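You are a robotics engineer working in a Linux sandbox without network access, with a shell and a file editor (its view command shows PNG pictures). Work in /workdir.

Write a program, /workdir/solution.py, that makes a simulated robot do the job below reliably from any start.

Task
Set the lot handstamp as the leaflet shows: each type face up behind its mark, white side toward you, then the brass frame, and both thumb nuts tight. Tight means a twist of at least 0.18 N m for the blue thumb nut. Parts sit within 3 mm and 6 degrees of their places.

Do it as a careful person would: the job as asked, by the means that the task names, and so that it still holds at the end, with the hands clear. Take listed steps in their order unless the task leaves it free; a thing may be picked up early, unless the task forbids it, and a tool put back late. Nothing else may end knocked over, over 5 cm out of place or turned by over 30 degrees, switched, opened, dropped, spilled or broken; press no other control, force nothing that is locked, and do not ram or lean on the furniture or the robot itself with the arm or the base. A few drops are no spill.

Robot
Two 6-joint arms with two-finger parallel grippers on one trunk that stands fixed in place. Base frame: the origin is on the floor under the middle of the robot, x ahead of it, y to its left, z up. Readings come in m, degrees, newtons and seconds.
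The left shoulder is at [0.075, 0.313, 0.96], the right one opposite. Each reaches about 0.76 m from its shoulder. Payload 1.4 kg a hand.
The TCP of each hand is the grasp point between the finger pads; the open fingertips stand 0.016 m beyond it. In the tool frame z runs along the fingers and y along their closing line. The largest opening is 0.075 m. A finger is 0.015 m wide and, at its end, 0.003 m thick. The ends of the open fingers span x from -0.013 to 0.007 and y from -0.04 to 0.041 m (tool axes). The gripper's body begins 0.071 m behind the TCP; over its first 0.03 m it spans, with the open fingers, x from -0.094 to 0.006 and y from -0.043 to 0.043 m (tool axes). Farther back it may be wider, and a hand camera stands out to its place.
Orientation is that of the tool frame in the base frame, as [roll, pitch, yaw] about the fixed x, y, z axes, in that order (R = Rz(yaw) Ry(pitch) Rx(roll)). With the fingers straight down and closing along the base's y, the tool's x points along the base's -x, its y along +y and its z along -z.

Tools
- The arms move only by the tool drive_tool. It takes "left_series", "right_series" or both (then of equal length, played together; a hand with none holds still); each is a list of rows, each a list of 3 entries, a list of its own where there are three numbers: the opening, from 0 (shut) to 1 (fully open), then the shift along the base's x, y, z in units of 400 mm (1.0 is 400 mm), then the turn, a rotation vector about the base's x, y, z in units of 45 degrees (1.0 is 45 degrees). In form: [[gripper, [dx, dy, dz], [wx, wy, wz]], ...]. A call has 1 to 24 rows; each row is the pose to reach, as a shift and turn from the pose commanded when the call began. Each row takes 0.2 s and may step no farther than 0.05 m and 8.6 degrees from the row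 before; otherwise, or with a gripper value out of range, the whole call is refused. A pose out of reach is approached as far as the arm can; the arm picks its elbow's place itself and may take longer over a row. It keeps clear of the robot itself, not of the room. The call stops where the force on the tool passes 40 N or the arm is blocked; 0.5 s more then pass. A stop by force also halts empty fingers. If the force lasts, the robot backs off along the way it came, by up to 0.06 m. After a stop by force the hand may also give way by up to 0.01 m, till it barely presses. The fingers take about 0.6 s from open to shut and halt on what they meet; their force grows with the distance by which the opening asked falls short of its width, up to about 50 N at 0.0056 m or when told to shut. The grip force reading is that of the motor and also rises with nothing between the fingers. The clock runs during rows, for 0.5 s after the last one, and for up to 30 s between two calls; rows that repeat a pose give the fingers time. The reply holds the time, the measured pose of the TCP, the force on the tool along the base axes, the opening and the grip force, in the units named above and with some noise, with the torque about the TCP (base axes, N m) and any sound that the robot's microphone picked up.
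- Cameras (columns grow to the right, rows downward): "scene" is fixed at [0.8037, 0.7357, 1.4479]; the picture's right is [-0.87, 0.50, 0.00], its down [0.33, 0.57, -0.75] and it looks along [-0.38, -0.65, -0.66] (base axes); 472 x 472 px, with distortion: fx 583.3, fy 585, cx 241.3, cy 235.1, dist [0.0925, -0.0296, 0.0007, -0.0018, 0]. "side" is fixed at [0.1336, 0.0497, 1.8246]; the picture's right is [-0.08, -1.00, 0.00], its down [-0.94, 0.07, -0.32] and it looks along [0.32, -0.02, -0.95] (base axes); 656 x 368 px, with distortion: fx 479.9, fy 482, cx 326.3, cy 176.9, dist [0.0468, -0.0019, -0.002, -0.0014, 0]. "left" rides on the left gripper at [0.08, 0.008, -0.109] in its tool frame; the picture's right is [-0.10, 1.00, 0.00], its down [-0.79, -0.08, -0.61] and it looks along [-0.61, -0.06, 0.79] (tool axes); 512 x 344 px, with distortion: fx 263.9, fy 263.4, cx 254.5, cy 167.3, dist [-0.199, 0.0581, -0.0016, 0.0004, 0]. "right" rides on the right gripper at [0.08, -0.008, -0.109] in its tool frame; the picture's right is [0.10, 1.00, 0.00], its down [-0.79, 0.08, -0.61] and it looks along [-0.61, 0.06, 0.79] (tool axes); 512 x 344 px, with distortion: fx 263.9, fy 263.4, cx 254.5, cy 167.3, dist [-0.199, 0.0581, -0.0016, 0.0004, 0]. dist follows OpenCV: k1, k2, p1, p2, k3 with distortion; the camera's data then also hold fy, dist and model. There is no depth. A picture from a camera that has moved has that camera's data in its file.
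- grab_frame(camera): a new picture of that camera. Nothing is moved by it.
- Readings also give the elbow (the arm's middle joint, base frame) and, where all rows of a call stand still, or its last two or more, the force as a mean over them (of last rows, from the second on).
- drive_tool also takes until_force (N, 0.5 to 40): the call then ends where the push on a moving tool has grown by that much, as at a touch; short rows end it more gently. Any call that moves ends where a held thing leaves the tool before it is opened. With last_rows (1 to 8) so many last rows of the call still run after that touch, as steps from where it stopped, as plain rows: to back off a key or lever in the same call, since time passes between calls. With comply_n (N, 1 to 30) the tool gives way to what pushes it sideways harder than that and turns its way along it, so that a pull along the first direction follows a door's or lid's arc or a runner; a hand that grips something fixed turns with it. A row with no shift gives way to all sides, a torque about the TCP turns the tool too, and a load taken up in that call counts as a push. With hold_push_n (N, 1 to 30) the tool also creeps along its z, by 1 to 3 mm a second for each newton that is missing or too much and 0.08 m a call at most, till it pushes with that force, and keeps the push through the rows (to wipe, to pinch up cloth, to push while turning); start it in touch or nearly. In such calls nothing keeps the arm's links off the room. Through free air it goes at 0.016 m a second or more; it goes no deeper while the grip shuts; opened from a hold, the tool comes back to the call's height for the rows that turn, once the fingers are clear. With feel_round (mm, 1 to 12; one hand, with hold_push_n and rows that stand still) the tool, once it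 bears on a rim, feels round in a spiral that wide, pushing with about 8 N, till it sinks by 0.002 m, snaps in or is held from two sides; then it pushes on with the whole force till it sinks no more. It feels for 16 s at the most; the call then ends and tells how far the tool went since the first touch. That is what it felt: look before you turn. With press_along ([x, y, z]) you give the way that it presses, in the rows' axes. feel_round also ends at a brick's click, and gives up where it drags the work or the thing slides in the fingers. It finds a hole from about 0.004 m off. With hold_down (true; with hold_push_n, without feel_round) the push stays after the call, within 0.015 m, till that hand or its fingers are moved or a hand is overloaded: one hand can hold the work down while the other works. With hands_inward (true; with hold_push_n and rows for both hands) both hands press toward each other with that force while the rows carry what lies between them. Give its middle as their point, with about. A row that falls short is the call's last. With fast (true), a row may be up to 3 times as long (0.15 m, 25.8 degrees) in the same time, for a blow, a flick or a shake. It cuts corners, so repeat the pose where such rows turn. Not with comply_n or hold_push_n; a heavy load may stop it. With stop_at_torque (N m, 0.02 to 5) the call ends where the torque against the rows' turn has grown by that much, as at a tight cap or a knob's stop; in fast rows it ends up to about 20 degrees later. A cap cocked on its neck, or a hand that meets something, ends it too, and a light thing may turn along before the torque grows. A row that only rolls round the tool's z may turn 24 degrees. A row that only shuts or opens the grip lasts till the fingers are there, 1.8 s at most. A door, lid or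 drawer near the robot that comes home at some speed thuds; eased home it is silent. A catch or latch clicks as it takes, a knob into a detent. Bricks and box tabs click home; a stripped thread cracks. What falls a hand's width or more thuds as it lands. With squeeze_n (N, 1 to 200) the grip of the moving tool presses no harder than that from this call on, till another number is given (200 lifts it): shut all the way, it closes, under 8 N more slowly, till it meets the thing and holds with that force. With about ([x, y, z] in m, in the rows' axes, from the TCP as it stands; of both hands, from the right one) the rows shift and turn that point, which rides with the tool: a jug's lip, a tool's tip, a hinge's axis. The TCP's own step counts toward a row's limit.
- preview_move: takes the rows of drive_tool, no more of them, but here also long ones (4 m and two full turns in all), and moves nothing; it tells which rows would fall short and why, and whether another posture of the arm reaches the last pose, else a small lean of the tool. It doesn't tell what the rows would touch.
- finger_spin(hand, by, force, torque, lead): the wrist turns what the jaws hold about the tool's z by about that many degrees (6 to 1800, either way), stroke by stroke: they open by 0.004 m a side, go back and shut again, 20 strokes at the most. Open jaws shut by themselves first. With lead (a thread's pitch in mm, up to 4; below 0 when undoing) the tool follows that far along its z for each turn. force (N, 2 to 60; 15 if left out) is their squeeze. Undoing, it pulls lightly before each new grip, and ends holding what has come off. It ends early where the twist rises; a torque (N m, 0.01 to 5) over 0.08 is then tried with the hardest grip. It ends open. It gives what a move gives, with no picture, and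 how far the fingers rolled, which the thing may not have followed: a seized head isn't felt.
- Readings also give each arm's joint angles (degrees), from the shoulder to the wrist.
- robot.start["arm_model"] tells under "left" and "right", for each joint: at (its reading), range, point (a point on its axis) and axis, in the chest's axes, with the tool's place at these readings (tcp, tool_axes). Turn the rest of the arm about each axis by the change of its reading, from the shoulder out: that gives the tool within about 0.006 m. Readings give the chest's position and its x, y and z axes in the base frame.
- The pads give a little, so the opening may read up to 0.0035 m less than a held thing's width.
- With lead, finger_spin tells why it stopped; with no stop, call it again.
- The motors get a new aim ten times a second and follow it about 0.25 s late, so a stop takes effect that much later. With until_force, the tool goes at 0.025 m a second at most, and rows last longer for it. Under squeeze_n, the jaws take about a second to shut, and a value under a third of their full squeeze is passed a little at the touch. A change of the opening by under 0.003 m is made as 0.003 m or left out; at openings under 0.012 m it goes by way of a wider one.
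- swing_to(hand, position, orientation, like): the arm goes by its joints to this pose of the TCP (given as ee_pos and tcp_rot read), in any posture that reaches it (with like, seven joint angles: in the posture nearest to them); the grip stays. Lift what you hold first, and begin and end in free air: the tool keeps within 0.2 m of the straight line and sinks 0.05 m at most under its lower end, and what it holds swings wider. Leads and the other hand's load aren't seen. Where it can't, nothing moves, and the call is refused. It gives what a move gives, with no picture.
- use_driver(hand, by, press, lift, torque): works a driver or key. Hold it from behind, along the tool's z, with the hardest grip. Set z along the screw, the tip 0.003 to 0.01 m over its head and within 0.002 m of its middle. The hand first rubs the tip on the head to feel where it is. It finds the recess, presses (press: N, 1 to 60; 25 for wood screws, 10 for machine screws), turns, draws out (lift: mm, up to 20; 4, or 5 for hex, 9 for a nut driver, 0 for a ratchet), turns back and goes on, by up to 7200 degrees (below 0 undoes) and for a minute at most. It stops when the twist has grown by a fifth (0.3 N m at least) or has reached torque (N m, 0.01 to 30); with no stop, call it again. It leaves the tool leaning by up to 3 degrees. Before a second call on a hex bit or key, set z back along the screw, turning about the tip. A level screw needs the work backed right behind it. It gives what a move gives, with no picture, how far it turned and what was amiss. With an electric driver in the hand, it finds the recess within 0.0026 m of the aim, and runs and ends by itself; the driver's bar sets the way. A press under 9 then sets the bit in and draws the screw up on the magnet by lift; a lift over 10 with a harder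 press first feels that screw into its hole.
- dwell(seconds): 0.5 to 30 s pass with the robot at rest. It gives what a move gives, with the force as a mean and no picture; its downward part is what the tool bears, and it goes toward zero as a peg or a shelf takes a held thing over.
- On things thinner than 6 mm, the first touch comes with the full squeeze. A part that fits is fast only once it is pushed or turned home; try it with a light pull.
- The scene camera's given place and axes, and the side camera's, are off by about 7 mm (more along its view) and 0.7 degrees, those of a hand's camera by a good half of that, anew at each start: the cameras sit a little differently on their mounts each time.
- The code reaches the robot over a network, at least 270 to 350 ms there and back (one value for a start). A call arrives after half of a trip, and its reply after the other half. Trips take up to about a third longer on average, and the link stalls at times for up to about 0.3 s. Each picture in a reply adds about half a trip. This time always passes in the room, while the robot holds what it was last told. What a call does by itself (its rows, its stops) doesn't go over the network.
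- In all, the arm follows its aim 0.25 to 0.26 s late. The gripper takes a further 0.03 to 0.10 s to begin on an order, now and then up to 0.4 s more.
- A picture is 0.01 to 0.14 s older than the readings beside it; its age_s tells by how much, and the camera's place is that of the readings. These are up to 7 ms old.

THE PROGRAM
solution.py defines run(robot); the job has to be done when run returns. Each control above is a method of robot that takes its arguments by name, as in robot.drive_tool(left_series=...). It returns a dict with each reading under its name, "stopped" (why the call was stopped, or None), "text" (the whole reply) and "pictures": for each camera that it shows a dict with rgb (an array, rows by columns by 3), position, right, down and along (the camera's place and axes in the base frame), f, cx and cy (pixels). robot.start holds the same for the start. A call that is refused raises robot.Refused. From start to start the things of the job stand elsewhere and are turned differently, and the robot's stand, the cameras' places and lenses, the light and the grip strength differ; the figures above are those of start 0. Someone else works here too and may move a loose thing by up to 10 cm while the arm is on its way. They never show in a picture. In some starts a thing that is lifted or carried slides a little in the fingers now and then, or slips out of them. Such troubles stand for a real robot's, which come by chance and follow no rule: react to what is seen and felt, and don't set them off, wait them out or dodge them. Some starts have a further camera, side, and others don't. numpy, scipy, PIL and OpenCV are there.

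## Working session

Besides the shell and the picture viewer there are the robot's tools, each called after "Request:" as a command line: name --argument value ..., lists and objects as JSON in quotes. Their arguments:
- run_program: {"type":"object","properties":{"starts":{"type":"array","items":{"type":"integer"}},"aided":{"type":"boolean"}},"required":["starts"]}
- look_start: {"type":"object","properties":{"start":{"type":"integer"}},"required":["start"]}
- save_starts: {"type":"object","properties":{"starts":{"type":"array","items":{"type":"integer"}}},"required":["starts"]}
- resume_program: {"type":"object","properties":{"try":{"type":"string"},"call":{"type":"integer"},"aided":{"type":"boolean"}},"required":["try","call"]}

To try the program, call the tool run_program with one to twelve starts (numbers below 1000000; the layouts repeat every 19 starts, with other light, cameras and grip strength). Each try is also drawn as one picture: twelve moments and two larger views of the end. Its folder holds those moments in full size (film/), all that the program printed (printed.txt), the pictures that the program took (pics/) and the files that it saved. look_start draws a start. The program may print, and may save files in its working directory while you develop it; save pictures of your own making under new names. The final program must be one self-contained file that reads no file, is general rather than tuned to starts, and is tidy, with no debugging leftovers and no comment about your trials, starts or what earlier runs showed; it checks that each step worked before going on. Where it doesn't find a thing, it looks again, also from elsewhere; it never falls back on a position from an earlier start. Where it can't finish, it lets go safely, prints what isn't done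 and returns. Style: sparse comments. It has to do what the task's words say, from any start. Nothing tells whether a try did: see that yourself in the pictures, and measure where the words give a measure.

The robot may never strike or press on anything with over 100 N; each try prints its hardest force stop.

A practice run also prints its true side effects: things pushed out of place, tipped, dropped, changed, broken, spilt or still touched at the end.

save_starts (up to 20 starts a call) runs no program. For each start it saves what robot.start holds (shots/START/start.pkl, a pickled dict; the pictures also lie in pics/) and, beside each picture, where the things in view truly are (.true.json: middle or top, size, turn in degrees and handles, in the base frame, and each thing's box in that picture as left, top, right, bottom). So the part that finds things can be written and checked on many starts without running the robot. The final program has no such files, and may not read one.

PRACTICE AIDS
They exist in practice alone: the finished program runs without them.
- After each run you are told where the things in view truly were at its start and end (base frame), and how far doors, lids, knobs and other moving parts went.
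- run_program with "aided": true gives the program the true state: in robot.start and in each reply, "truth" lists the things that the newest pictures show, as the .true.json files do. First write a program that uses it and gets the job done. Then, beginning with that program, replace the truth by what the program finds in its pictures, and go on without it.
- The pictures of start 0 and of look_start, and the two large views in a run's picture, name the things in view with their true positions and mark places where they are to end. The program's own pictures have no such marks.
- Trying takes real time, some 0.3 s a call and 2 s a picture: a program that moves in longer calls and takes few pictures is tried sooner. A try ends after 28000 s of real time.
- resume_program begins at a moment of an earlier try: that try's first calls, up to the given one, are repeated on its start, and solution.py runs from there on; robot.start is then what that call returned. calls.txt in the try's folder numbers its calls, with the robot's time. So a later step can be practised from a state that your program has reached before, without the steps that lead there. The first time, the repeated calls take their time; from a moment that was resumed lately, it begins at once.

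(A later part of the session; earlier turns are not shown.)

```bash
cd /workdir && ls -la . src tmp runs | head -100 && cat mk.sh && wc -l src/*.py && cat src/a_geom.py src/b_model.py
```

```text
.:
total 168
drwxr-xr-x  9 agent agent  4096 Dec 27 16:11 .
drwxr-xr-x 22 root  root   4096 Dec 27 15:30 ..
drwxr-xr-x  2 agent agent  4096 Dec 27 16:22 __pycache__
-rw-r--r--  1 agent agent 46879 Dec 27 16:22 core.py
-rw-r--r--  1 agent agent  3340 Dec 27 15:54 geo.py
-rw-r--r--  1 agent agent  1425 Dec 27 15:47 kin.py
-rw-r--r--  1 agent agent  2177 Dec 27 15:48 lib0.py
-rwxr-xr-x  1 agent agent   131 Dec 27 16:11 mk.sh
-rw-r--r--  1 agent agent  2077 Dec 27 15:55 model0.py
drwxr-xr-x  2 agent agent  4096 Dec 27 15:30 pics
drwxr-xr-x 10 agent agent  4096 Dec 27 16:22 runs
drwxr-xr-x 21 agent agent  4096 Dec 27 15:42 shots
-rw-r--r--  1 agent agent 53828 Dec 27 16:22 solution.py
drwxr-xr-x  2 agent agent  4096 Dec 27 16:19 src
drwxr-xr-x  3 agent agent  4096 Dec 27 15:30 start0
drwxr-xr-x  2 agent agent  4096 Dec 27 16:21 tmp
-rw-r--r--  1 agent agent  4907 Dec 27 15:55 trk.py

runs:
total 40
drwxr-xr-x 10 agent agent 4096 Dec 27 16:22 .
drwxr-xr-x  9 agent agent 4096 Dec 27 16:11 ..
drwxr-xr-x  3 agent agent 4096 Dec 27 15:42 002_start1
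drwxr-xr-x  4 agent agent 4096 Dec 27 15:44 003_start0
drwxr-xr-x  4 agent agent 4096 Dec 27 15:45 004_start0
drwxr-xr-x  4 agent agent 4096 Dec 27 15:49 005_start10
drwxr-xr-x  4 agent agent 4096 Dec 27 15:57 006_start10
drwxr-xr-x  4 agent agent 4096 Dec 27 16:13 007_start10
drwxr-xr-x  4 agent agent 4096 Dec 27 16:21 008_start10
drwxr-xr-x  4 agent agent 4096 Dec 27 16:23 009_start10

src:
total 84
drwxr-xr-x 2 agent agent  4096 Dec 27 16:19 .
drwxr-xr-x 9 agent agent  4096 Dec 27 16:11 ..
-rw-r--r-- 1 agent agent  1799 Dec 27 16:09 a_geom.py
-rw-r--r-- 1 agent agent  9928 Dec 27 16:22 b_model.py
-rw-r--r-- 1 agent agent 13755 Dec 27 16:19 c_vision.py
-rw-r--r-- 1 agent agent 10182 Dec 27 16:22 d_arm.py
-rw-r--r-- 1 agent agent  5631 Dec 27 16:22 dev.py
-rw-r--r-- 1 agent agent  2569 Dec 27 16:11 e_plan.py
-rw-r--r-- 1 agent agent  8646 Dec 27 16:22 f_job.py
-rw-r--r-- 1 agent agent  2200 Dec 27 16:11 x1.py
-rw-r--r-- 1 agent agent  1318 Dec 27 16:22 x2.py

tmp:
total 35824
drwxr-xr-x 2 agent agent    4096 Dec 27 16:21 .
drwxr-xr-x 9 agent agent    4096 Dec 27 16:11 ..
-rw-r--r-- 1 agent agent    1216 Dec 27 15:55 G.pkl
-rw-r--r-- 1 agent agent     416 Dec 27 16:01 V.npy
-rw-r--r-- 1 agent agent    1555 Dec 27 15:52 ba0.py
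-rw-r--r-- 1 agent agent    3891 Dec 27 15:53 ba1.py
-rw-r--r-- 1 agent agent    2089 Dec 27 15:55 ba2.py
-rw-r--r-- 1 agent agent    2355 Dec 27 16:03 c1.py
-rw-r--r-- 1 agent agent    1082 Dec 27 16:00 f1.py
-rw-r--r-- 1 agent agent    3956 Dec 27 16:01 f2.py
-rw-r--r-- 1 agent agent    1713 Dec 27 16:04 g1.py
-rw-r--r-- 1 agent agent    1087 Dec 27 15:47 k1.py
-rw-r--r-- 1 agent agent   27835 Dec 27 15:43 list.txt
-rw-r--r-- 1 agent agent 4706158 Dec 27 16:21 m1.png
-rw-r--r-- 1 agent agent 2868134 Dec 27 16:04 m2.png
-rw-r--r-- 1 agent agent 2058658 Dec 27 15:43 m_scene_0.png
-rw-r--r-- 1 agent agent 2263387 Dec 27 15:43 m_scene_1.png
-rw-r--r-- 1 agent agent 2259537 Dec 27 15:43 m_scene_2.png
-rw-r--r-- 1 agent agent  379931 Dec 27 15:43 m_scene_3.png
-rw-r--r-- 1 agent agent 2250039 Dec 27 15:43 m_side_0.png
-rw-r--r-- 1 agent agent 2335257 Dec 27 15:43 m_side_1.png
-rw-r--r-- 1 agent agent 2349732 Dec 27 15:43 m_side_2.png
-rw-r--r-- 1 agent agent  392537 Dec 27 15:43 m_side_3.png
-rw-r--r-- 1 agent agent     630 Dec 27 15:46 mm.py
-rw-r--r-- 1 agent agent    1073 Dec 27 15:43 mont.py
-rw-r--r-- 1 agent agent     457 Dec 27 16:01 mount10.pkl
-rw-r--r-- 1 agent agent     990 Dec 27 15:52 o1.py
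-rw-r--r-- 1 agent agent     388 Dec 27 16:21 p1.py
-rw-r--r-- 1 agent agent  357984 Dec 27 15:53 poses.pkl
-rw-r--r-- 1 agent agent 4410324 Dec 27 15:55 poses2.pkl
-rw-r--r-- 1 agent agent 4410324 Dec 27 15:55 poses3.pkl
-rw-r--r-- 1 agent agent 1142071 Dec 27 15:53 sift.pkl
-rw-r--r-- 1 agent agent    2634 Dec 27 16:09 t1.py
-rw-r--r-- 1 agent agent     767 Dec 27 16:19 t2.py
-rw-r--r-- 1 agent agent 3402845 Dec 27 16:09 v1.png
-rw-r--r-- 1 agent agent  961366 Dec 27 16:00 v2.png
-rw-r--r-- 1 agent agent     286 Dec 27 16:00 z.py
#!/bin/bash
cd /workdir; cat src/[a-h]_*.py > core.py; cat core.py src/dev.py "$@" > solution.py; python -m py_compile solution.py
   70 src/a_geom.py
  201 src/b_model.py
  261 src/c_vision.py
  205 src/d_arm.py
   84 src/dev.py
   49 src/e_plan.py
  194 src/f_job.py
   23 src/x1.py
   20 src/x2.py
 1107 total
"""Sets the lot handstamp: eight types, the brass frame and two thumb nuts.

Lengths are in mm. The work frame lies on the stamp board under the middle of
the block, with x away from the robot, y to its left and z up.
"""
import itertools

import cv2
import numpy as np
from numpy.linalg import inv, norm, solve
from scipy.optimize import linear_sum_assignment
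from scipy.spatial.transform import Rotation

DEG = np.pi / 180
X, Y, Z = np.eye(3)


# ---------------------------------------------------------------- geometry

def turn(vector):
    return Rotation.from_rotvec(vector).as_matrix()


def pose(place=(0, 0, 0), axes=np.eye(3)):
    T = np.eye(4)
    T[:3, :3], T[:3, 3] = axes, place
    return T


def yawed(place, degrees):
    return pose(place, turn(Z * degrees * DEG))


def shifted(T, shift):
    return pose(shift) @ T


def nudged(T, step):
    """T after a shift and a turn about its own origin, both in outer axes."""
    return pose(T[:3, 3] + step[:3], turn(step[3:]) @ T[:3, :3])


def gap(A, B):
    """The step that nudges B into A."""
    R = A[..., :3, :3] @ np.swapaxes(B[..., :3, :3], -1, -2)
    angle = Rotation.from_matrix(R.reshape(-1, 3, 3)).as_rotvec().reshape(R.shape[:-1])
    return np.concatenate([A[..., :3, 3] - B[..., :3, 3], angle], -1)


def carried(T, points):
    return points @ np.swapaxes(T[..., :3, :3], -1, -2) + T[..., None, :3, 3]


def skew(v):
    return np.cross(np.eye(3), v)


def lever(arm):
    """Maps a step of one point to the step of a point rigidly `arm` away."""
    return np.block([[np.eye(3), -skew(arm)], [np.zeros((3, 3)), np.eye(3)]])


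def spread(mm, degrees):
    return np.diag(np.r_[np.broadcast_to(mm, 3), np.broadcast_to(degrees, 3) * DEG] ** 2)


def unit(v):
    return v / (norm(v, axis=-1, keepdims=True) + 1e-12)


# ------------------------------------------------------------------- model

LINE = 'LOT47293'
PITCH = 14.2
SLOT_FLOOR, BLOCK_TOP, STUD_TOP, STUD_Y = 16.0, 25.0, 43.5, 94.0
TYPE_TOP, FRAME_THICK, NUT_THICK = 33.5, 8.0, 13.0
TABLE = -12.0
RACKS = [(-45, 1), (17, 1), (-45, -1)]
RACK_PLACES = np.array([(x, side * y) for x, side in RACKS for y in (173, 217, 261, 305)], float)
NUT_PLACES = np.array([(25, -195), (25, -265)], float)
FRAME_PLACE = (115, -213, 12)

# Strokes of the type faces, as (y, x) pairs.
GLYPHS = {
    'L': [[(-4.4, 6), (-4.4, -6), (4.4, -6)]],
    'O': [[(-2.2, 6), (2.2, 6), (4.4, 3.6), (4.4, -3.6), (2.2, -6), (-2.2, -6), (-4.4, -3.6),
           (-4.4, 3.6), (-2.2, 6)]],
    'T': [[(-4.4, 6), (4.4, 6)], [(0, 6), (0, -6)]],
    'E': [[(4.4, 6), (-4.4, 6), (-4.4, -6), (4.4, -6)], [(-4.4, 0), (2.4, 0)]],
    'F': [[(4.4, 6), (-4.4, 6), (-4.4, -6)], [(-4.4, 0), (2.4, 0)]],
    '1': [[(-3, 3.2), (0, 6), (0, -6)], [(-3.2, -6), (3.2, -6)]],
    '2': [[(-4.4, 3.5), (-2, 6), (2, 6), (4.4, 3.5), (3.5, 1), (-4.4, -6), (4.4, -6)]],
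    '3': [[(-4.4, 6), (4.4, 6), (0, 1), (4.4, -1), (4.4, -4), (2.2, -6), (-4.4, -6)]],
    '4': [[(2.2, -6), (2.2, 6), (-4.4, -2.2), (4.4, -2.2)]],
    '5': [[(4.4, 6), (-4.4, 6), (-4.4, 0.8), (2.4, 0.8), (4.4, -1.2), (4.4, -4), (2.2, -6),
           (-4.4, -6)]],
    '7': [[(-4.4, 6), (4.4, 6), (-2, -6)]],
    '9': [[(4.4, 0), (-2.2, 0), (-4.4, 2), (-4.4, 4), (-2.2, 6), (2.2, 6), (4.4, 4), (4.4, -3),
           (1.5, -6), (-3, -6)]],
}

# Rough colours of upward faces and of flanks.
COLOURS = {
    'table': [(200, 175, 100), (200, 175, 100)], 'board': [(175, 167, 142), (135, 120, 85)],
    'type': [(36, 38, 42), (28, 30, 33)], 'label': [(200, 200, 195), (200, 200, 195)],
    'red': [(200, 70, 45), (150, 45, 30)], 'metal': [(150, 155, 162), (125, 120, 95)],
    'wood': [(135, 100, 72), (115, 84, 55)], 'rail': [(160, 128, 95), (115, 88, 62)],
    'cradle': [(68, 76, 86), (25, 27, 30)], 'paper': [(215, 215, 212), (200, 202, 198)],
    'brass': [(140, 108, 22), (125, 85, 12)], 'nut': [(32, 64, 150), (26, 53, 125)],
    'hole': [(20, 25, 40), (20, 25, 40)], 'unsure': [(85, 92, 100), (85, 92, 100)],
}
MATERIALS = list(COLOURS)
TABLE_TOP, UNSURE, METAL, BLACK = (MATERIALS.index(m) for m in ('table', 'unsure', 'metal', 'type'))
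LOG_COLOURS = np.log(np.array(list(COLOURS.values()), float))
CORNERS = np.array(list(itertools.product((-1, 1), repeat=3)), float)
BOX_EDGES = np.array([(i, j) for i in range(8) for j in range(i) if bin(i ^ j).count('1') == 1])


def box(xs, ys, zs, material='unsure', T=np.eye(4)):
    """A box from its spans; a single number stands for a span of plus and minus that."""
    spans = np.array([(-s, s) if np.isscalar(s) else s for s in (xs, ys, zs)], float)
    return T @ pose(spans.mean(1)), np.abs(np.diff(spans)[:, 0]) / 2, MATERIALS.index(material)


def prism(radius, sides, zs, material, place=(0, 0, 0)):
    return [box(radius, radius * np.tan(np.pi / sides), zs, material, yawed(place, a))
            for a in np.arange(0, 180, 360 / sides)]


class Boxes:
    def __init__(self, boxes):
        self.T, self.half, self.material = (np.array(column) for column in zip(*boxes))

    def __len__(self):
        return len(self.T)

    def placed(self, T):
        return list(zip(T @ self.T, self.half, self.material))

    def around(self, point, reach):
        """The boxes near a point, and those that are large."""
        near = norm(np.maximum(np.abs(self.origins(point)) - self.half, 0), axis=1) < reach
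        keep = near | (self.half.max(1) > 130)
        return Boxes(zip(self.T[keep], self.half[keep], self.material[keep]))

    def local(self, vectors):
        axes = self.T[:, :3, :3].transpose(1, 0, 2).reshape(3, -1).astype(np.float32)
        return (vectors.astype(np.float32) @ axes).reshape(len(vectors), len(self), 3)

    def origins(self, point):
        return np.einsum('mji,mj->mi', self.T[:, :3, :3], point - self.T[:, :3, 3]).astype(np.float32)

    def cast(self, origin, rays):
        """Range, box and outward normal of what each ray meets first."""
        d = self.local(rays)
        rate = 1 / np.where(np.abs(d) < 1e-9, np.float32(1e-9), d)
        middle, reach = -self.origins(origin) * rate, np.abs(rate) * self.half.astype(np.float32)
        lo, hi = middle - reach, middle + reach
        enter = np.maximum(np.maximum(lo[..., 0], lo[..., 1]), lo[..., 2])
        leave = np.minimum(np.minimum(hi[..., 0], hi[..., 1]), hi[..., 2])
        enter = np.where((enter <= leave) & (enter > 0), enter, np.inf)
        each, first = np.arange(len(rays)), enter.argmin(1)
        axis = lo[each, first].argmax(1)
        return enter[each, first], first, -self.T[first, :3, axis] * np.sign(d[each, first, axis])[:, None]

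    def distance(self, points):
        """Signed distance from each point to the nearest box."""
        d = np.abs(self.local(points) + self.origins(np.zeros(3))) - self.half.astype(np.float32)
        deepest = np.maximum(np.maximum(d[..., 0], d[..., 1]), d[..., 2])
        d = np.maximum(d, 0) ** 2
        return (np.sqrt(d[..., 0] + d[..., 1] + d[..., 2]) + np.minimum(deepest, 0)).min(1)


class Body:
    """A rigid thing: how it looks, what it fills, and where it is believed to be."""

    def __init__(self, name, kind, looks, solid, T, doubt):
        self.name, self.kind = name, kind
        self.looks, self.solid = Boxes(looks), Boxes(solid)
        self.T, self.doubt = T, doubt
        self.holder = None
        self.seated = False
        self.print_edges = np.empty((0, 2, 3))


def make_board():
    looks = [box((-200, 500), (-340, 800), (-50, TABLE), 'table'),
             box((-75.5, 207), 329, (TABLE, 0), 'board')]
    for s in (-1, 1):
        looks += [box(33.4, (s * 113.2, s * 120.8), (0, 10), 'cradle'),
                  box((85.5, 143.5), (s * 80 - 218, s * 80 - 208), (0, 12), 'rail')]
        looks += [box((k * 26, k * 33.4), (s * 83.3, s * 113.2), (0, 10), 'cradle') for k in (-1, 1)]
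        looks += [box((x + s * 12.7, x + s * 17.8), (k * 158, k * 320), (0, 3), 'rail') for x, k in RACKS]
    carton = box((25, 400), (368, 800), (TABLE, 185))
    return Body('board', 'fixed', looks, looks + [carton], pose(), spread(0.01, 0.002))


def make_leaflet():
    sheet = box((0, 3), (-92, 328.5), (0, 297), 'paper', pose((66.5, 0, 2), turn(Y * 15 * DEG)))
    looks = [sheet, box((71.5, 200), (-92, 328.5), (0, 4)), box((65.5, 70.5), (-92, 328.5), (0, 0.7))]
    return Body('leaflet', 'fixed', looks, [sheet, box((110, 205), (-92, 328.5), (0, 170))],
                pose(), spread((0.7, 0.7, 0.3), 0.15))


def make_block():
    top = (SLOT_FLOOR, BLOCK_TOP - 0.2)
    solid = [box(24.5, 111.5, (0, SLOT_FLOOR), 'wood')]
    looks = [box((-22.8, -12.4), 57, (top[1], BLOCK_TOP), 'paper')]
    for s in (-1, 1):
        solid += [box((s * 12.4, s * 24), 110.4, top, 'metal'),
                  box(12.4, (s * 56.8, s * 110.4), top, 'metal')]
        solid += prism(2.6, 8, (top[1], STUD_TOP), 'unsure', (0, s * STUD_Y, 0))
        looks += [box((s * 12.38, s * 12.4), 56.8, top, 'wood'), box(12.4, (s * 56.78, s * 56.8), top, 'wood')]
    return Body('block', 'fixed', solid + looks, solid, pose(), spread((0.5, 0.5, 0.05), (0.02, 0.02, 0.2)))


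def make_type(glyph, T):
    foot = box(12, 6.8, (0, 9), 'type')
    looks = [foot, box(8, 6.8, (9, TYPE_TOP), 'type'), box((-8.15, -8), 6.1, (17.7, 32.4), 'label')]
    for stroke in GLYPHS[glyph]:
        for (y0, x0), (y1, x1) in zip(stroke, stroke[1:]):
            looks.append(box((-0.7, np.hypot(x1 - x0, y1 - y0) + 0.7), 0.9, (TYPE_TOP, 35.3), 'red',
                             yawed((x0, y0, 0), np.arctan2(y1 - y0, x1 - x0) / DEG)))
    solid = [foot, box(8, 6.8, (9, TYPE_TOP)), box(7, 5.4, (TYPE_TOP, 35.5))]
    return Body('type ' + glyph, 'type', looks, solid, T, spread((1, 1, 0.3), (0.5, 0.5, 3)))


def make_frame(T):
    solid, holes = [], []
    for s in (-1, 1):
        solid += [box((s * 9, s * 20), 110.4, (0, FRAME_THICK), 'brass'),
                  box(9, (s * 57.3, s * 110.4), (0, FRAME_THICK), 'brass')]
    return Body('brass frame', 'frame', solid + holes, solid, T, spread((2, 2, 0.3), (0.3, 0.1, 1)))


def make_nut(name, T):
    solid = prism(13, 12, (0, NUT_THICK), 'nut')
    return Body(name, 'nut', solid, solid, T, spread((2, 2, 0.3), (0.5, 0.5, 5)))


# A finger's outline in the tool frame: x, thickness outward from its pad, z.
FINGER_OUTLINES = np.array([
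    [(6.1, 24.8, -53.7), (5.9, 7.5, -11.5), (5.6, 2.9, 16.3), (4.2, 0.7, 17.6), (-7.3, 0, 14.5),
     (-44, 1.7, -28.2)],
    [(5.8, 23.1, -49.1), (5.6, 7.5, -11.4), (5.5, 2.6, 16.3), (4.6, 0.1, 16.5), (-8.1, -0.2, 13.8),
     (-43.9, 1.5, -28.4)]])
# Sections across a finger: z, least x, thickness.
FINGER_SECTIONS = np.array([(16, -6.5, 2.7), (-12, -30, 7.5), (-29, -44, 14.5), (-54, -66, 25),
                            (-71, -80, 25)], float)


def finger_points(opening, levels, spacing):
    points = []
    for z in levels:
        back, thick = (np.interp(-z, -FINGER_SECTIONS[:, 0], FINGER_SECTIONS[:, k]) for k in (1, 2))
        for x in np.linspace(back, 6, int(np.ceil((6 - back) / spacing)) + 1):
            points += [(x, s * (opening / 2 + t), z) for s in (-1, 1) for t in (0, thick)]
    return np.array(points)


def hand_balls(opening):
    """Centres and radii of balls that cover the hand, with more to spare farther from the tips."""
    tips = finger_points(opening, (16, 12, 8, 4, 0, -5, -10), 5)
    roots = finger_points(opening, (-18, -29, -42, -56), 14)
    palm = np.array(list(itertools.product(np.linspace(-84, -2, 5), np.linspace(-36, 36, 4), (-81, -95))))
    stalk = np.linspace((0, 0, -125), (80, 0, -112), 5)
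    wrist = np.linspace((-44, 0, -125), (-44, 0, -240), 5)
    parts = (tips, 0), (roots, 3), (palm, 14), (stalk, 24), (wrist, 44)
    return np.vstack([p for p, _ in parts]), np.concatenate([np.full(len(p), r) for p, r in parts])
```

```bash
cd /workdir && cat src/c_vision.py
```

```text
# ------------------------------------------------------------------ vision

CONTRAST = np.array([[1 / 3, 1 / 3, 1 / 3], [2.5, 0, -2.5], [-2, 4, -2]])


class View:
    """A picture of a hand camera, with that camera's pose T."""

    def __init__(self, picture, T):
        self.T = T
        self.rgb = np.asarray(picture['rgb'])
        self.smooth = cv2.GaussianBlur(self.rgb.astype(np.float32), (0, 0), 0.5)
        self.focal = np.array([picture['f'], picture.get('fy', picture['f'])], float)
        self.centre = np.array([picture['cx'], picture['cy']], float)
        self.dist = np.array(picture.get('dist', np.zeros(5)), float)
        self.hidden = np.zeros(self.rgb.shape[:2], np.uint8)

    @property
    def place(self):
        return self.T[:3, 3]

    def project(self, points):
        p = (points - self.place) @ self.T[:3, :3]
        xy = p[..., :2] / np.maximum(p[..., 2:], 1)
        xy = xy / np.maximum(norm(xy, axis=-1, keepdims=True) / 3, 1)
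        x, y = xy[..., 0], xy[..., 1]
        k1, k2, p1, p2, k3 = self.dist
        r = x * x + y * y
        g = 1 + r * (k1 + r * (k2 + r * k3))
        return np.stack([x * g + 2 * p1 * x * y + p2 * (r + 2 * x * x),
                         y * g + 2 * p2 * x * y + p1 * (r + 2 * y * y)], -1) * self.focal + self.centre

    def rays(self, pixels):
        flat = ((np.asarray(pixels, float) - self.centre) / self.focal).reshape(-1, 1, 2)
        xy = cv2.undistortPointsIter(flat, np.eye(3), self.dist, None, None, (3, 30, 1e-9))[:, 0]
        return unit(np.c_[xy, np.ones(len(xy))]) @ self.T[:3, :3].T

    def on_level(self, pixels, z):
        rays = self.rays(pixels)
        return self.place + rays * ((z - self.place[2]) / np.minimum(rays[:, 2], -1e-3))[:, None]

    def shows(self, points, margin=4):
        uv = np.round(self.project(points)).astype(int)
        size = np.array(self.hidden.shape[::-1])
        inside = ((uv >= margin) & (uv < size - margin)).all(-1)
        uv = np.clip(uv, 0, size - 1)
        ahead = (points - self.place) @ self.T[:3, 2] > 30
        return inside & ahead & (self.hidden[uv[..., 1], uv[..., 0]] == 0)

    def hide_hand(self, tool, opening):
        fingers = finger_points(opening, np.linspace(16.5, -71, 22), 6)
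        palm = np.array(list(itertools.product(np.linspace(-94, 6, 9), np.linspace(-60, 60, 9), (-58, -100))))
        near = [fingers[(fingers[:, 1] * s > 0) & (np.abs(fingers[:, 2] - z) < 6.5)]
                for s in (-1, 1) for z in np.arange(12, -70, -7)]
        for points in near + [palm]:
            hull = cv2.convexHull(np.round(self.project(carried(tool, points))).astype(np.int32))
            cv2.fillConvexPoly(self.hidden, hull, 1)
        self.hidden = cv2.dilate(self.hidden, np.ones((5, 5), np.uint8))

    def sample(self, uv, image=None):
        uv = uv.astype(np.float32)
        return cv2.remap(self.smooth if image is None else image, uv[..., 0], uv[..., 1], cv2.INTER_CUBIC,
                         borderMode=cv2.BORDER_REPLICATE)

    def across(self, points, tangents):
        """Pixels of edge points, the edges' normals there, and pixels moved per mm."""
        uv = self.project(points)
        motion = np.stack([self.project(points + 0.01 * axis) - uv for axis in np.eye(3)], 1) / 0.01
        along = unit(np.einsum('nk,nkj->nj', tangents, motion))
        normal = np.c_[-along[:, 1], along[:, 0]]
        return uv, normal, np.einsum('nkj,nj->nk', motion, normal)

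    def seek(self, uv, normal, expected, shiny, reach):
        """Offsets along the normals to edges of the expected contrast, and their weights."""
        steps = np.arange(-reach - 2, reach + 2.01, 0.5)
        line = uv[:, None] + steps[None, :, None] * normal[:, None]
        side = np.c_[normal[:, 1], -normal[:, 0]][:, None]
        profile = sum(self.sample(line + k * side) for k in (-1, 0, 1)) / 3
        logs = np.log(np.maximum(profile, 0) + 8)
        found = (logs[:, 6:] - logs[:, :-6]) @ CONTRAST.T
        alike = (unit(found) * unit(expected)[:, None]).sum(2) > 0.4
        same_hue = (unit(found[..., 1:]) * unit(expected[:, 1:])[:, None]).sum(2) > 0.6
        good = (norm(found, axis=2) > 0.12) & (alike | shiny[:, None] & same_hue)
        slope = norm(profile[:, 4:-2] - profile[:, 2:-4], axis=2)
        before, here, after = slope[:, :-2], slope[:, 1:-1], slope[:, 2:]
        peak = (here >= before) & (here > after) & (here > 4) & good[:, 1:-1]
        offset = steps[4:-4] + 0.25 * (after - before) / np.maximum(2 * here - before - after, 1e-6)
        merit = np.minimum(here / (slope.max(1, keepdims=True) + 1e-6), 0.6)
        merit = np.where(peak, merit * np.exp(-0.85 * np.minimum((offset / reach) ** 2, 9)), 0)
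        each, best = np.arange(len(uv)), merit.argmax(1)
        weight = (merit[each, best] > 0) * np.minimum(here[each, best] / 25, 1)
        offset = np.where(weight > 0, offset[each, best], reach)
        middle = len(steps) // 2
        self.lit = profile[:, middle - 4:middle + 5].max((1, 2)) > 32
        return offset, weight


class Edges:
    """Points on those edges of some bodies that should show in a view."""

    def __init__(self, view, bodies, spacing=3.0, only=None):
        self.bodies = bodies
        wanted = np.array([only is None or body in only for body in bodies])
        scene = Boxes([b for body in bodies for b in body.looks.placed(body.T)])
        owner = np.repeat(np.arange(len(bodies)), [12 * len(body.looks) for body in bodies])
        ends = carried(scene.T, scene.half[:, None] * CORNERS)[:, BOX_EDGES].reshape(-1, 2, 3)
        start, span = ends[:, 0], ends[:, 1] - ends[:, 0]
        length = norm(span, axis=1)
        nearest = np.clip(((view.place - start) * span).sum(1) / length ** 2, 0, 1)
        distance = norm(start + span * nearest[:, None] - view.place, axis=1)
        count = np.minimum(length / distance * view.focal[0] / (spacing * (1 + (length > 30))), 70).astype(int)
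        count *= wanted[owner] & ~np.isin(scene.material, [TABLE_TOP, UNSURE]).repeat(12)
        edge = np.repeat(np.arange(len(count)), count)
        part = (np.arange(len(edge)) - np.repeat(np.cumsum(count) - count, count) + 0.5) / count[edge]
        points, tangents, owner = start[edge] + span[edge] * part[:, None], unit(span[edge]), owner[edge]
        for i in np.flatnonzero(wanted):
            printed = bodies[i].print_edges
            points = np.vstack([points, carried(bodies[i].T, printed[:, 0])])
            tangents = np.vstack([tangents, printed[:, 1] @ bodies[i].T[:3, :3].T])
            owner = np.r_[owner, np.full(len(printed), i)]
        some = np.flatnonzero(view.shows(points))
        sight = points[some] - view.place
        some = some[scene.cast(view.place, unit(sight))[0] > norm(sight, axis=1) - 0.4]
        rays = unit(points[some] - view.place)
        aside = unit(np.cross(rays, tangents[some]))
        colours, kinds = [], []
        for pixels in (-1.3, -0.15, 0.15, 1.3):
            reach, first, normal = scene.cast(view.place, rays + aside * pixels / view.focal[0])
            colours.append(LOG_COLOURS[scene.material[first], (normal[:, 2] < 0.7).astype(int)])
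            kinds.append(np.where(np.isfinite(reach), scene.material[first], UNSURE))
        colours, kinds = np.array(colours), np.array(kinds)
        expected = (colours[3] - colours[0]) @ CONTRAST.T
        expected[some >= len(edge)] = X
        keep = ((kinds[0] == kinds[1]) & (kinds[2] == kinds[3]) & (kinds != UNSURE).all(0)
                & (norm(colours[0] - colours[1], axis=1) < 0.6) & (norm(colours[2] - colours[3], axis=1) < 0.6)
                & (norm(expected, axis=1) > 0.45))
        some = some[keep]
        self.owner, self.expected = owner[some], expected[keep]
        self.shiny = ((kinds == METAL).any(0) & (kinds != BLACK).all(0))[keep]
        back = inv(np.array([body.T for body in bodies]))[self.owner]
        self.points = carried(back, points[some, None])[:, 0]
        self.tangents = (back[:, :3, :3] @ tangents[some, :, None])[..., 0]

    def __len__(self):
        return len(self.owner)

    def measure(self, view, poses, reach):
        """Offsets, weights, points, and each offset's change per mm that its point moves."""
        T = poses[self.owner]
        points = carried(T, self.points[:, None])[:, 0]
        uv, normal, rate = view.across(points, (T[:, :3, :3] @ self.tangents[..., None])[..., 0])
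        return *view.seek(uv, normal, self.expected, self.shiny, reach), points, rate


EDGE_WEIGHT = 2.5


def share_of(fits, lit):
    """How many edge points could be judged, and the share of them that fit."""
    count = np.sum(fits | lit)
    return count, fits.sum() / max(count, 1)


def align(view, edges, expected, doubt, reaches):
    """Moves the camera alone onto the edges; gives the share of them that fit."""
    poses = np.array([body.T for body in edges.bodies])
    for reach in reaches:
        offset, weight, points, rate = edges.measure(view, poses, reach)
        weight = EDGE_WEIGHT * weight / (1 + (offset / (0.3 * reach)) ** 2) * min(1, (3 / reach) ** 2)
        J = -np.c_[rate, np.cross(points - view.place, rate)]
        view.T = nudged(view.T, solve(J.T @ (J * weight[:, None]) + inv(doubt),
                                      J.T @ (weight * offset) + solve(doubt, gap(expected, view.T))))
    return share_of(np.abs(offset) < 1, view.lit)[1]


def adjust(view, edges, expected, doubt, reaches):
    """Fits camera and bodies together.

    Gives the camera's doubt and, for each body in view, its pose, its doubt, how
    many of its edge points were tried and the share that fit.
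    """
    seen = np.unique(edges.owner)
    poses = np.array([body.T for body in edges.bodies])
    column = 6 + 6 * np.searchsorted(seen, edges.owner)[:, None] + np.arange(6)
    held = np.array([body.holder is not None for body in edges.bodies])
    before, first = poses.copy(), view.T.copy()
    for reach in reaches:
        offset, weight, points, rate = edges.measure(view, poses, reach)
        weight = EDGE_WEIGHT * weight / (1 + (offset / (0.3 * reach)) ** 2) * min(1, (3 / reach) ** 2)
        J = np.zeros((len(edges), 6 + 6 * len(seen)))
        J[:, :6] = -np.c_[rate, np.cross(points - view.place, rate)] * ~held[edges.owner, None]
        own = np.c_[rate, np.cross(points - poses[edges.owner, :3, 3], rate)]
        np.put_along_axis(J, column, own, 1)
        H, g = J.T @ (J * weight[:, None]), J.T @ (weight * offset)
        ride = view.T @ inv(first)
        priors = [(doubt, gap(expected, view.T))]
        priors += [(edges.bodies[i].doubt, gap(ride @ before[i] if held[i] else before[i], poses[i])) for i in seen]
        for k, (prior, pull) in enumerate(priors):
            part = slice(6 * k, 6 * k + 6)
            H[part, part] += inv(prior)
            g[part] += solve(prior, pull)
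        step = solve(H, g).reshape(-1, 6)
        ride = nudged(view.T, step[0]) @ inv(view.T)
        view.T = ride @ view.T
        for i, own_step in zip(seen, step[1:]):
            poses[i] = nudged(poses[i], own_step)
            if held[i]:
                poses[i] = ride @ poses[i]
    C = inv(H)
    fits = np.abs(offset) < 1
    found = {edges.bodies[i]: (poses[i], C[6 * k:6 * k + 6, 6 * k:6 * k + 6],
                               *share_of(fits[edges.owner == i], view.lit[edges.owner == i]))
             for k, i in enumerate(seen, 1)}
    return C[:6, :6], found


def learn_marks(view, block):
    """Edge points of the marks printed along the slot, each with its tangent."""
    x, y = np.meshgrid(np.arange(-20.5, -14, 1.5), np.arange(-55, 55, 0.1), indexing='ij')
    points = np.stack([x, y, np.full_like(x, BLOCK_TOP)], -1)
    placed = carried(block.T, points)
    shade = np.log(np.maximum(view.sample(view.project(placed)).mean(-1), 1))
    slope = np.roll(shade, -4, 1) - np.roll(shade, 4, 1)
    steep = cv2.GaussianBlur(np.abs(slope), (9, 1), 0)
    peak = (steep >= cv2.dilate(steep, np.ones((1, 11)))) & (steep > 0.2) & view.shows(placed) & (np.abs(y) < 54)
    return np.stack([points[peak], -np.sign(slope[peak])[:, None] * X], 1)


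def fit_mount(shots, mount, mirror, rng):
    """Finds the camera's true place on the hand from the outlines of the fingers."""
    doubt = spread((3.5, 2.5, 4.5), 0.25)

    def outline(opening):
        points, tangents = [], []
        for corners, s in zip(FINGER_OUTLINES, (-mirror, mirror)):
            corners = corners * (1, s, 1) + (0, s * opening / 2, 0)
            for a, b, n in zip(corners, corners[1:], (24, 14, 2, 5, 24)):
                points.append(a + (b - a) * (np.arange(n)[:, None] + 1.5) / (n + 2))
                tangents.append(np.tile(unit(b - a) * s, (n, 1)))
        return np.vstack(points), np.vstack(tangents)

    def refine(T, reaches):
        for reach in reaches:
            H, g, score = inv(doubt), solve(doubt, gap(mount, T)), 0
            for view, opening in shots:
                view.T = T
                points, tangents = outline(opening)
                uv, normal, rate = view.across(points, tangents)
                brighter = np.tile(CONTRAST @ (1, 0.95, 0.8), (len(uv), 1))
                offset, weight = view.seek(uv, normal, brighter, np.zeros(len(uv), bool), reach)
                weight = weight / (1 + (offset / (0.3 * reach)) ** 2) * (uv[:, 1] < 250)
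                J = -np.c_[rate, np.cross(points - view.place, rate)]
                H, g = H + 4 * J.T @ (J * weight[:, None]), g + 4 * J.T @ (weight * offset)
                score += weight.mean() / len(shots)
            T = nudged(T, solve(H, g))
        return score, T

    tries = [refine(shifted(mount, rng.normal(0, (3, 2, 4))), (8, 5, 3, 2)) for _ in range(25)]
    return refine(max(tries, key=lambda t: t[0])[1], (2, 2))
```

```bash
cd /workdir && cat src/d_arm.py src/e_plan.py
```

```text
# -------------------------------------------------------------------- arms

JOINTS = [0, 1, 3, 4, 5, 6]
PLAY = np.array([0.45, 1.55, 1.1, 0.9, 0.7, 0.7]) * DEG
BACKLASH = 0.14 * DEG
DOWN = np.diag([-1.0, 1.0, -1.0])
FULL_OPENING = 75.0


class Arm:
    """One arm with its camera. Its joint offsets and its place are learnt from what it sees."""

    def __init__(self, robot, side):
        self.robot, self.side = robot, side
        self.mirror = 1 if side == 'left' else -1
        model = robot.start['arm_model'][side]
        chest = np.array(robot.start['chest position'])
        self.zero = np.radians(model['at'])[JOINTS]
        self.limits = np.radians(model['range'])[JOINTS].T
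        self.pivots = (np.array(model['point'])[JOINTS] + chest) * 1000
        self.axes = unit(np.array(model['axis'])[JOINTS])
        self.zero_pose = pose((np.array(model['tcp']) + chest) * 1000,
                              Rotation.from_matrix(np.transpose(model['tool_axes'])).as_matrix())
        self.base = pose()
        self.offsets, self.slack = np.zeros(6), np.zeros(6)
        self.doubt = np.zeros((18, 18))
        self.doubt[:6, :6] = spread(30, (0.4, 0.4, 2))
        self.doubt[6:, 6:] = np.diag(np.r_[np.array([1, 1, 1, 2, 2, 3]) * DEG, np.full(6, BACKLASH)] ** 2)
        self.reading, self.held, self.grip = self.zero, None, None
        self.read(robot.start)
        self.aim, self.sag = self.reading.copy(), np.zeros(6)
        self.asked = self.opening
        picture = robot.start['pictures'][side]
        camera = pose(np.array(picture['position']) * 1000, Rotation.from_matrix(
            np.transpose([picture[k] for k in ('right', 'down', 'along')])).as_matrix())
        self.mount = inv(self.forward(self.reading)[0]) @ camera

    def forward(self, q):
        """Tool poses in the base frame and their Jacobians."""
        shape = q.shape[:-1]
        R, t, pivots, axes = np.broadcast_to(np.eye(3), shape + (3, 3)), np.zeros(shape + (3,)), [], []
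        for i, (pivot, axis) in enumerate(zip(self.pivots, self.axes)):
            pivots.append(R @ pivot + t)
            axes.append(R @ axis)
            K, angle = skew(axis), (q[..., i] - self.zero[i])[..., None, None]
            R = R @ (np.eye(3) + np.sin(angle) * K + (1 - np.cos(angle)) * (K @ K))
            t = pivots[-1] - R @ pivot
        T = np.zeros(shape + (4, 4))
        T[..., :3, :3], T[..., :3, 3], T[..., 3, 3] = R, t, 1
        T = T @ self.zero_pose
        pivots, axes = np.stack(pivots, -2), np.stack(axes, -2)
        J = np.concatenate([np.cross(axes, T[..., None, :3, 3] - pivots), axes], -1)
        return T, np.swapaxes(J, -1, -2), pivots

    def inverse(self, goals, q):
        """Joint angles for tool poses in the base frame, and how far they miss."""
        q = np.broadcast_to(q, goals.shape[:-2] + (6,)).copy()
        scale = np.array([1, 1, 1, 200, 200, 200])
        for _ in range(30):
            T, J, _ = self.forward(q)
            miss, J = gap(goals, T) * scale, J * scale[:, None]
            if np.abs(miss).max() < 0.01:
                break
            Jt = np.swapaxes(J, -1, -2)
            step = solve(Jt @ J + 20 * np.eye(6), Jt @ miss[..., None])[..., 0]
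            q = np.clip(q + step / np.maximum(np.abs(step).max(-1, keepdims=True) / 0.5, 1), *self.limits)
        return q, norm(miss, axis=-1)

    def joints_for(self, goals):
        """True joint angles for tool poses in the work frame, and the room left to the arm's limits in mm."""
        goals = inv(self.base) @ goals
        q = np.tile(np.array([0, 30, 95, 45, 90, 0]) * DEG, goals.shape[:-2] + (1,))
        out = carried(goals, np.array([[-44.0, 0, -166]]))[..., 0, :] - self.pivots[0]
        heading = np.arctan2(out[..., 1], out[..., 0])
        facing = np.arctan2(-goals[..., 1, 0], -goals[..., 0, 0])
        q[..., 0] = -self.mirror * heading
        q[..., 5] = np.clip(self.mirror * ((facing - heading + np.pi) % (2 * np.pi) - np.pi), -2, 2)
        q, miss = self.inverse(goals, q)
        pivots = self.forward(q)[2]
        links = norm(np.diff(pivots[..., 1:4, :], axis=-2), axis=-1).sum(-1)
        stretch = links - norm(pivots[..., 3, :] - pivots[..., 1, :], axis=-1)
        to_limit = np.minimum(q - self.offsets - self.limits[0], self.limits[1] - q + self.offsets).min(-1)
        return q, np.where(miss < 0.5, np.minimum(stretch, 3 * to_limit / DEG), -miss)

    def tools_at(self, q):
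        return self.base @ self.forward(q)[0]

    @property
    def joints(self):
        return self.reading + self.offsets + self.slack

    @property
    def tool(self):
        return self.tools_at(self.joints)

    def read(self, reply):
        self.reply = reply
        T = pose(np.array(reply[self.side + '_ee_pos']) * 1000,
                 Rotation.from_euler('xyz', reply[self.side + '_tcp_rot'], degrees=True).as_matrix())
        reading = self.inverse(T, np.radians(reply[self.side + '_joint angles'])[JOINTS])[0]
        moved, self.reading = np.abs(reading - self.reading), reading
        self.opening = reply[self.side + '_opening'] * 1000
        kept = np.r_[np.ones(12), np.exp(-moved / (0.5 * DEG))]
        self.slack *= kept[12:]
        self.doubt = self.doubt * np.outer(kept, kept) + np.diag(
            np.r_[np.zeros(6), 3e-6 * moved.mean() + 1e-5 * moved, (1 - kept[12:] ** 2) * BACKLASH ** 2])
        self.carry()
        return reply

    def carry(self):
        if self.held:
            self.held.T = self.tool @ self.grip

    def sensitivity(self):
        """How the camera's pose changes with what is learnt."""
        T, J, _ = self.forward(self.joints)
        tool = self.base @ T
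        camera = tool @ self.mount
        J = lever(camera[:3, 3] - tool[:3, 3]) @ np.kron(np.eye(2), self.base[:3, :3]) @ J
        return np.hstack([lever(camera[:3, 3]), J, J])

    def camera_doubt(self):
        H = self.sensitivity()
        return H @ self.doubt @ H.T + spread(0.15, 0.05)

    def learn(self, camera, doubt):
        H, before = self.sensitivity(), self.camera_doubt()
        gain = self.doubt @ H.T @ inv(before)
        for _ in range(2):
            step = gain @ gap(camera, self.tool @ self.mount)
            self.base = pose(step[:3], turn(step[3:6])) @ self.base
            self.offsets, self.slack = self.offsets + step[6:12], self.slack + step[12:]
        self.doubt = self.doubt - gain @ (before - doubt) @ gain.T

    def picture(self):
        view = View(self.robot.grab_frame(camera=self.side)['pictures'][self.side], self.tool @ self.mount)
        view.hide_hand(self.tool, self.opening)
        return view

    def send(self, aims, openings, **options):
        """Drives through these joint aims; stops early where the robot does."""
        openings = np.broadcast_to(openings, len(aims))
        for first in range(0, len(aims), 24):
            steps = gap(self.forward(aims[first:first + 24])[0], self.forward(self.aim)[0])
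            rows = [[float(np.clip(o / FULL_OPENING, 0, 1)), (s[:3] / 400).tolist(), (s[3:] / DEG / 45).tolist()]
                    for s, o in zip(steps, openings[first:])]
            self.read(self.robot.drive_tool(**{self.side + '_series': rows}, **options))
            self.aim, self.asked = aims[first:first + 24][-1], openings[first:first + 24][-1]
            if self.reply['stopped']:
                self.aim = self.reading + self.sag
                return False
        return True

    def follow(self, path, opening=None, touching=False, **options):
        """Follows true joint angles, leading each joint by the lag of its friction."""
        path = path - self.offsets - self.slack
        lead = np.clip(self.aim - self.reading - self.sag, -PLAY / 2, PLAY / 2)
        aims, last = [], self.reading
        for q in path:
            share = np.clip(np.abs(q - last) / (0.15 * DEG), 0, 1)
            lead = lead + share * (np.sign(q - last) * PLAY / 2 - lead)
            aims.append(q + self.sag + lead)
            last = q
        aims = self.in_rows(np.array(aims))
        done = self.send(aims, self.asked if opening is None else opening, **options)
        if done and not touching:
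            self.sag += 0.6 * np.sign(path[-1] - self.reading) * np.clip(np.abs(path[-1] - self.reading) - 0.3 * DEG, 0, 2 * DEG)
        return done

    def in_rows(self, aims):
        rows = [self.aim]
        for aim in aims:
            fine = self.forward(np.linspace(rows[-1], aim, 9))[0]
            steps = gap(fine[1:], fine[:-1])
            n = 8 * max(norm(steps[:, :3], axis=1).max() / 45, norm(steps[:, 3:], axis=1).max() / (8 * DEG))
            rows += list(np.linspace(rows[-1], aim, int(n) + 2)[1:])
        return np.array(rows[1:])

    def line(self, start, goal, pace, ease=True):
        """True joint angles along a straight move, about `pace` mm to a row."""
        step = gap(goal, start)
        n = int(max(norm(step[:3]), 250 * norm(step[3:])) / pace) + 1 + ease
        shares = np.arange(1, n + 1) / n
        if ease:
            shares = np.sin(shares * np.pi / 2)
        return self.inverse(inv(self.base) @ np.array([nudged(start, step * s) for s in shares]), self.joints)[0]

    def paced(self, knots, pace=32):
        """True joint angles along a way through some knots, slow at both ends."""
        fine = np.vstack([np.linspace(a, b, 12, endpoint=False) for a, b in zip(knots, knots[1:])] + [knots[-1:]])
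        tools = self.forward(fine)[0]
        steps = gap(tools[1:], tools[:-1])
        way = np.r_[0, np.cumsum(np.maximum(norm(steps[:, :3], axis=1), 250 * norm(steps[:, 3:], axis=1)) + 1e-6)]
        ends = np.minimum([0.3 * pace, 0.15 * pace, 0.7 * pace], way[-1] * np.array([0.25, 0.1, 0.3]))
        middle = way[-1] - ends[0] - ends[2]
        stops = np.r_[ends[0] + np.linspace(0, middle, int(middle / pace) + 2), way[-1] - ends[1], way[-1]]
        return np.transpose([np.interp(stops, way, joint) for joint in fine.T])

    def slide(self, goal, pace=20, **options):
        return self.follow(self.line(self.tool, goal, pace), **options)

    def set_opening(self, opening, rows=2, **options):
        return self.send(np.tile(self.aim, (rows, 1)), opening, **options)


# ---------------------------------------------------------------- planning

def grip_pose(tip, yaw, tilt, lean=0):
    """The tool with the middle of its fingertips at `tip`, tilted about its closing line."""
    R = turn(Y * -lean * DEG) @ turn(Z * yaw * DEG) @ turn(Y * -tilt * DEG) @ DOWN
    return pose(np.asarray(tip, float) - 16 * R[:, 2], R)


def grips_for(body):
    """Ways to hold a thing: tool poses in its frame, its widths between the pads, and their costs."""
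    ways = []
    if body.kind == 'type':
        for yaw, tilt, off in itertools.product((0, 90, 180, -90), range(-50, 51, 10), (-4, -2, 0, 2, 4)):
            # The wedge of a finger grows on one side, so the tip may stand to the other.
            along = turn(Z * yaw * DEG) @ X
            tip = along * (off + 6 * np.tan(tilt * DEG)) + Z * (20.5 + 0.04 * abs(tilt))
            ways.append((grip_pose(tip, yaw, tilt), 16 if yaw % 180 else 13.6,
                         (tilt / 22) ** 2 + (off / 4) ** 2))
    elif body.kind == 'nut':
        for yaw, tilt in itertools.product(range(0, 360, 30), range(-40, 41, 10)):
            tip = turn(Z * yaw * DEG) @ X * 4 * np.tan(tilt * DEG) + Z * (3.5 + 0.06 * abs(tilt))
            ways.append((grip_pose(tip, yaw, tilt), 26, (tilt / 22) ** 2))
    else:
        for yaw, tilt, lean in itertools.product((90, -90), range(-30, 31, 10), range(0, 25, 4)):
            tip = Z * (2.5 - 20 * np.sin(lean * DEG))
            ways.append((grip_pose(tip, yaw, tilt, lean), 40 * np.cos(lean * DEG) + 8 * np.sin(lean * DEG),
                         (tilt / 22) ** 2 + lean / 4))
    return tuple(np.array(column) for column in zip(*ways))


def clearance(obstacles, tools, opening, load=None):
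    """Least distance between the obstacles and the hand, with what it carries, at each tool pose."""
    centres, radii = hand_balls(opening)
    if load is not None:
        centres, radii = np.vstack([centres, load]), np.r_[radii, np.zeros(len(load))]
    least = []
    for T in tools:
        near = obstacles.around(T[:3, 3], 60 if load is None else 60 + np.ptp(load, axis=0).max() / 2)
        least.append((near.distance(carried(T, centres)) - radii).min())
    return np.array(least)


def outline_points(body):
    """Points along the edges of a body, in its own frame."""
    ends = carried(body.solid.T, body.solid.half[:, None] * CORNERS)[:, BOX_EDGES].reshape(-1, 2, 3)
    points = np.vstack([np.linspace(a, b, int(norm(b - a) / 10) + 2) for a, b in ends])
    return points[np.unique(np.round(points / 4), axis=0, return_index=True)[1]]
```

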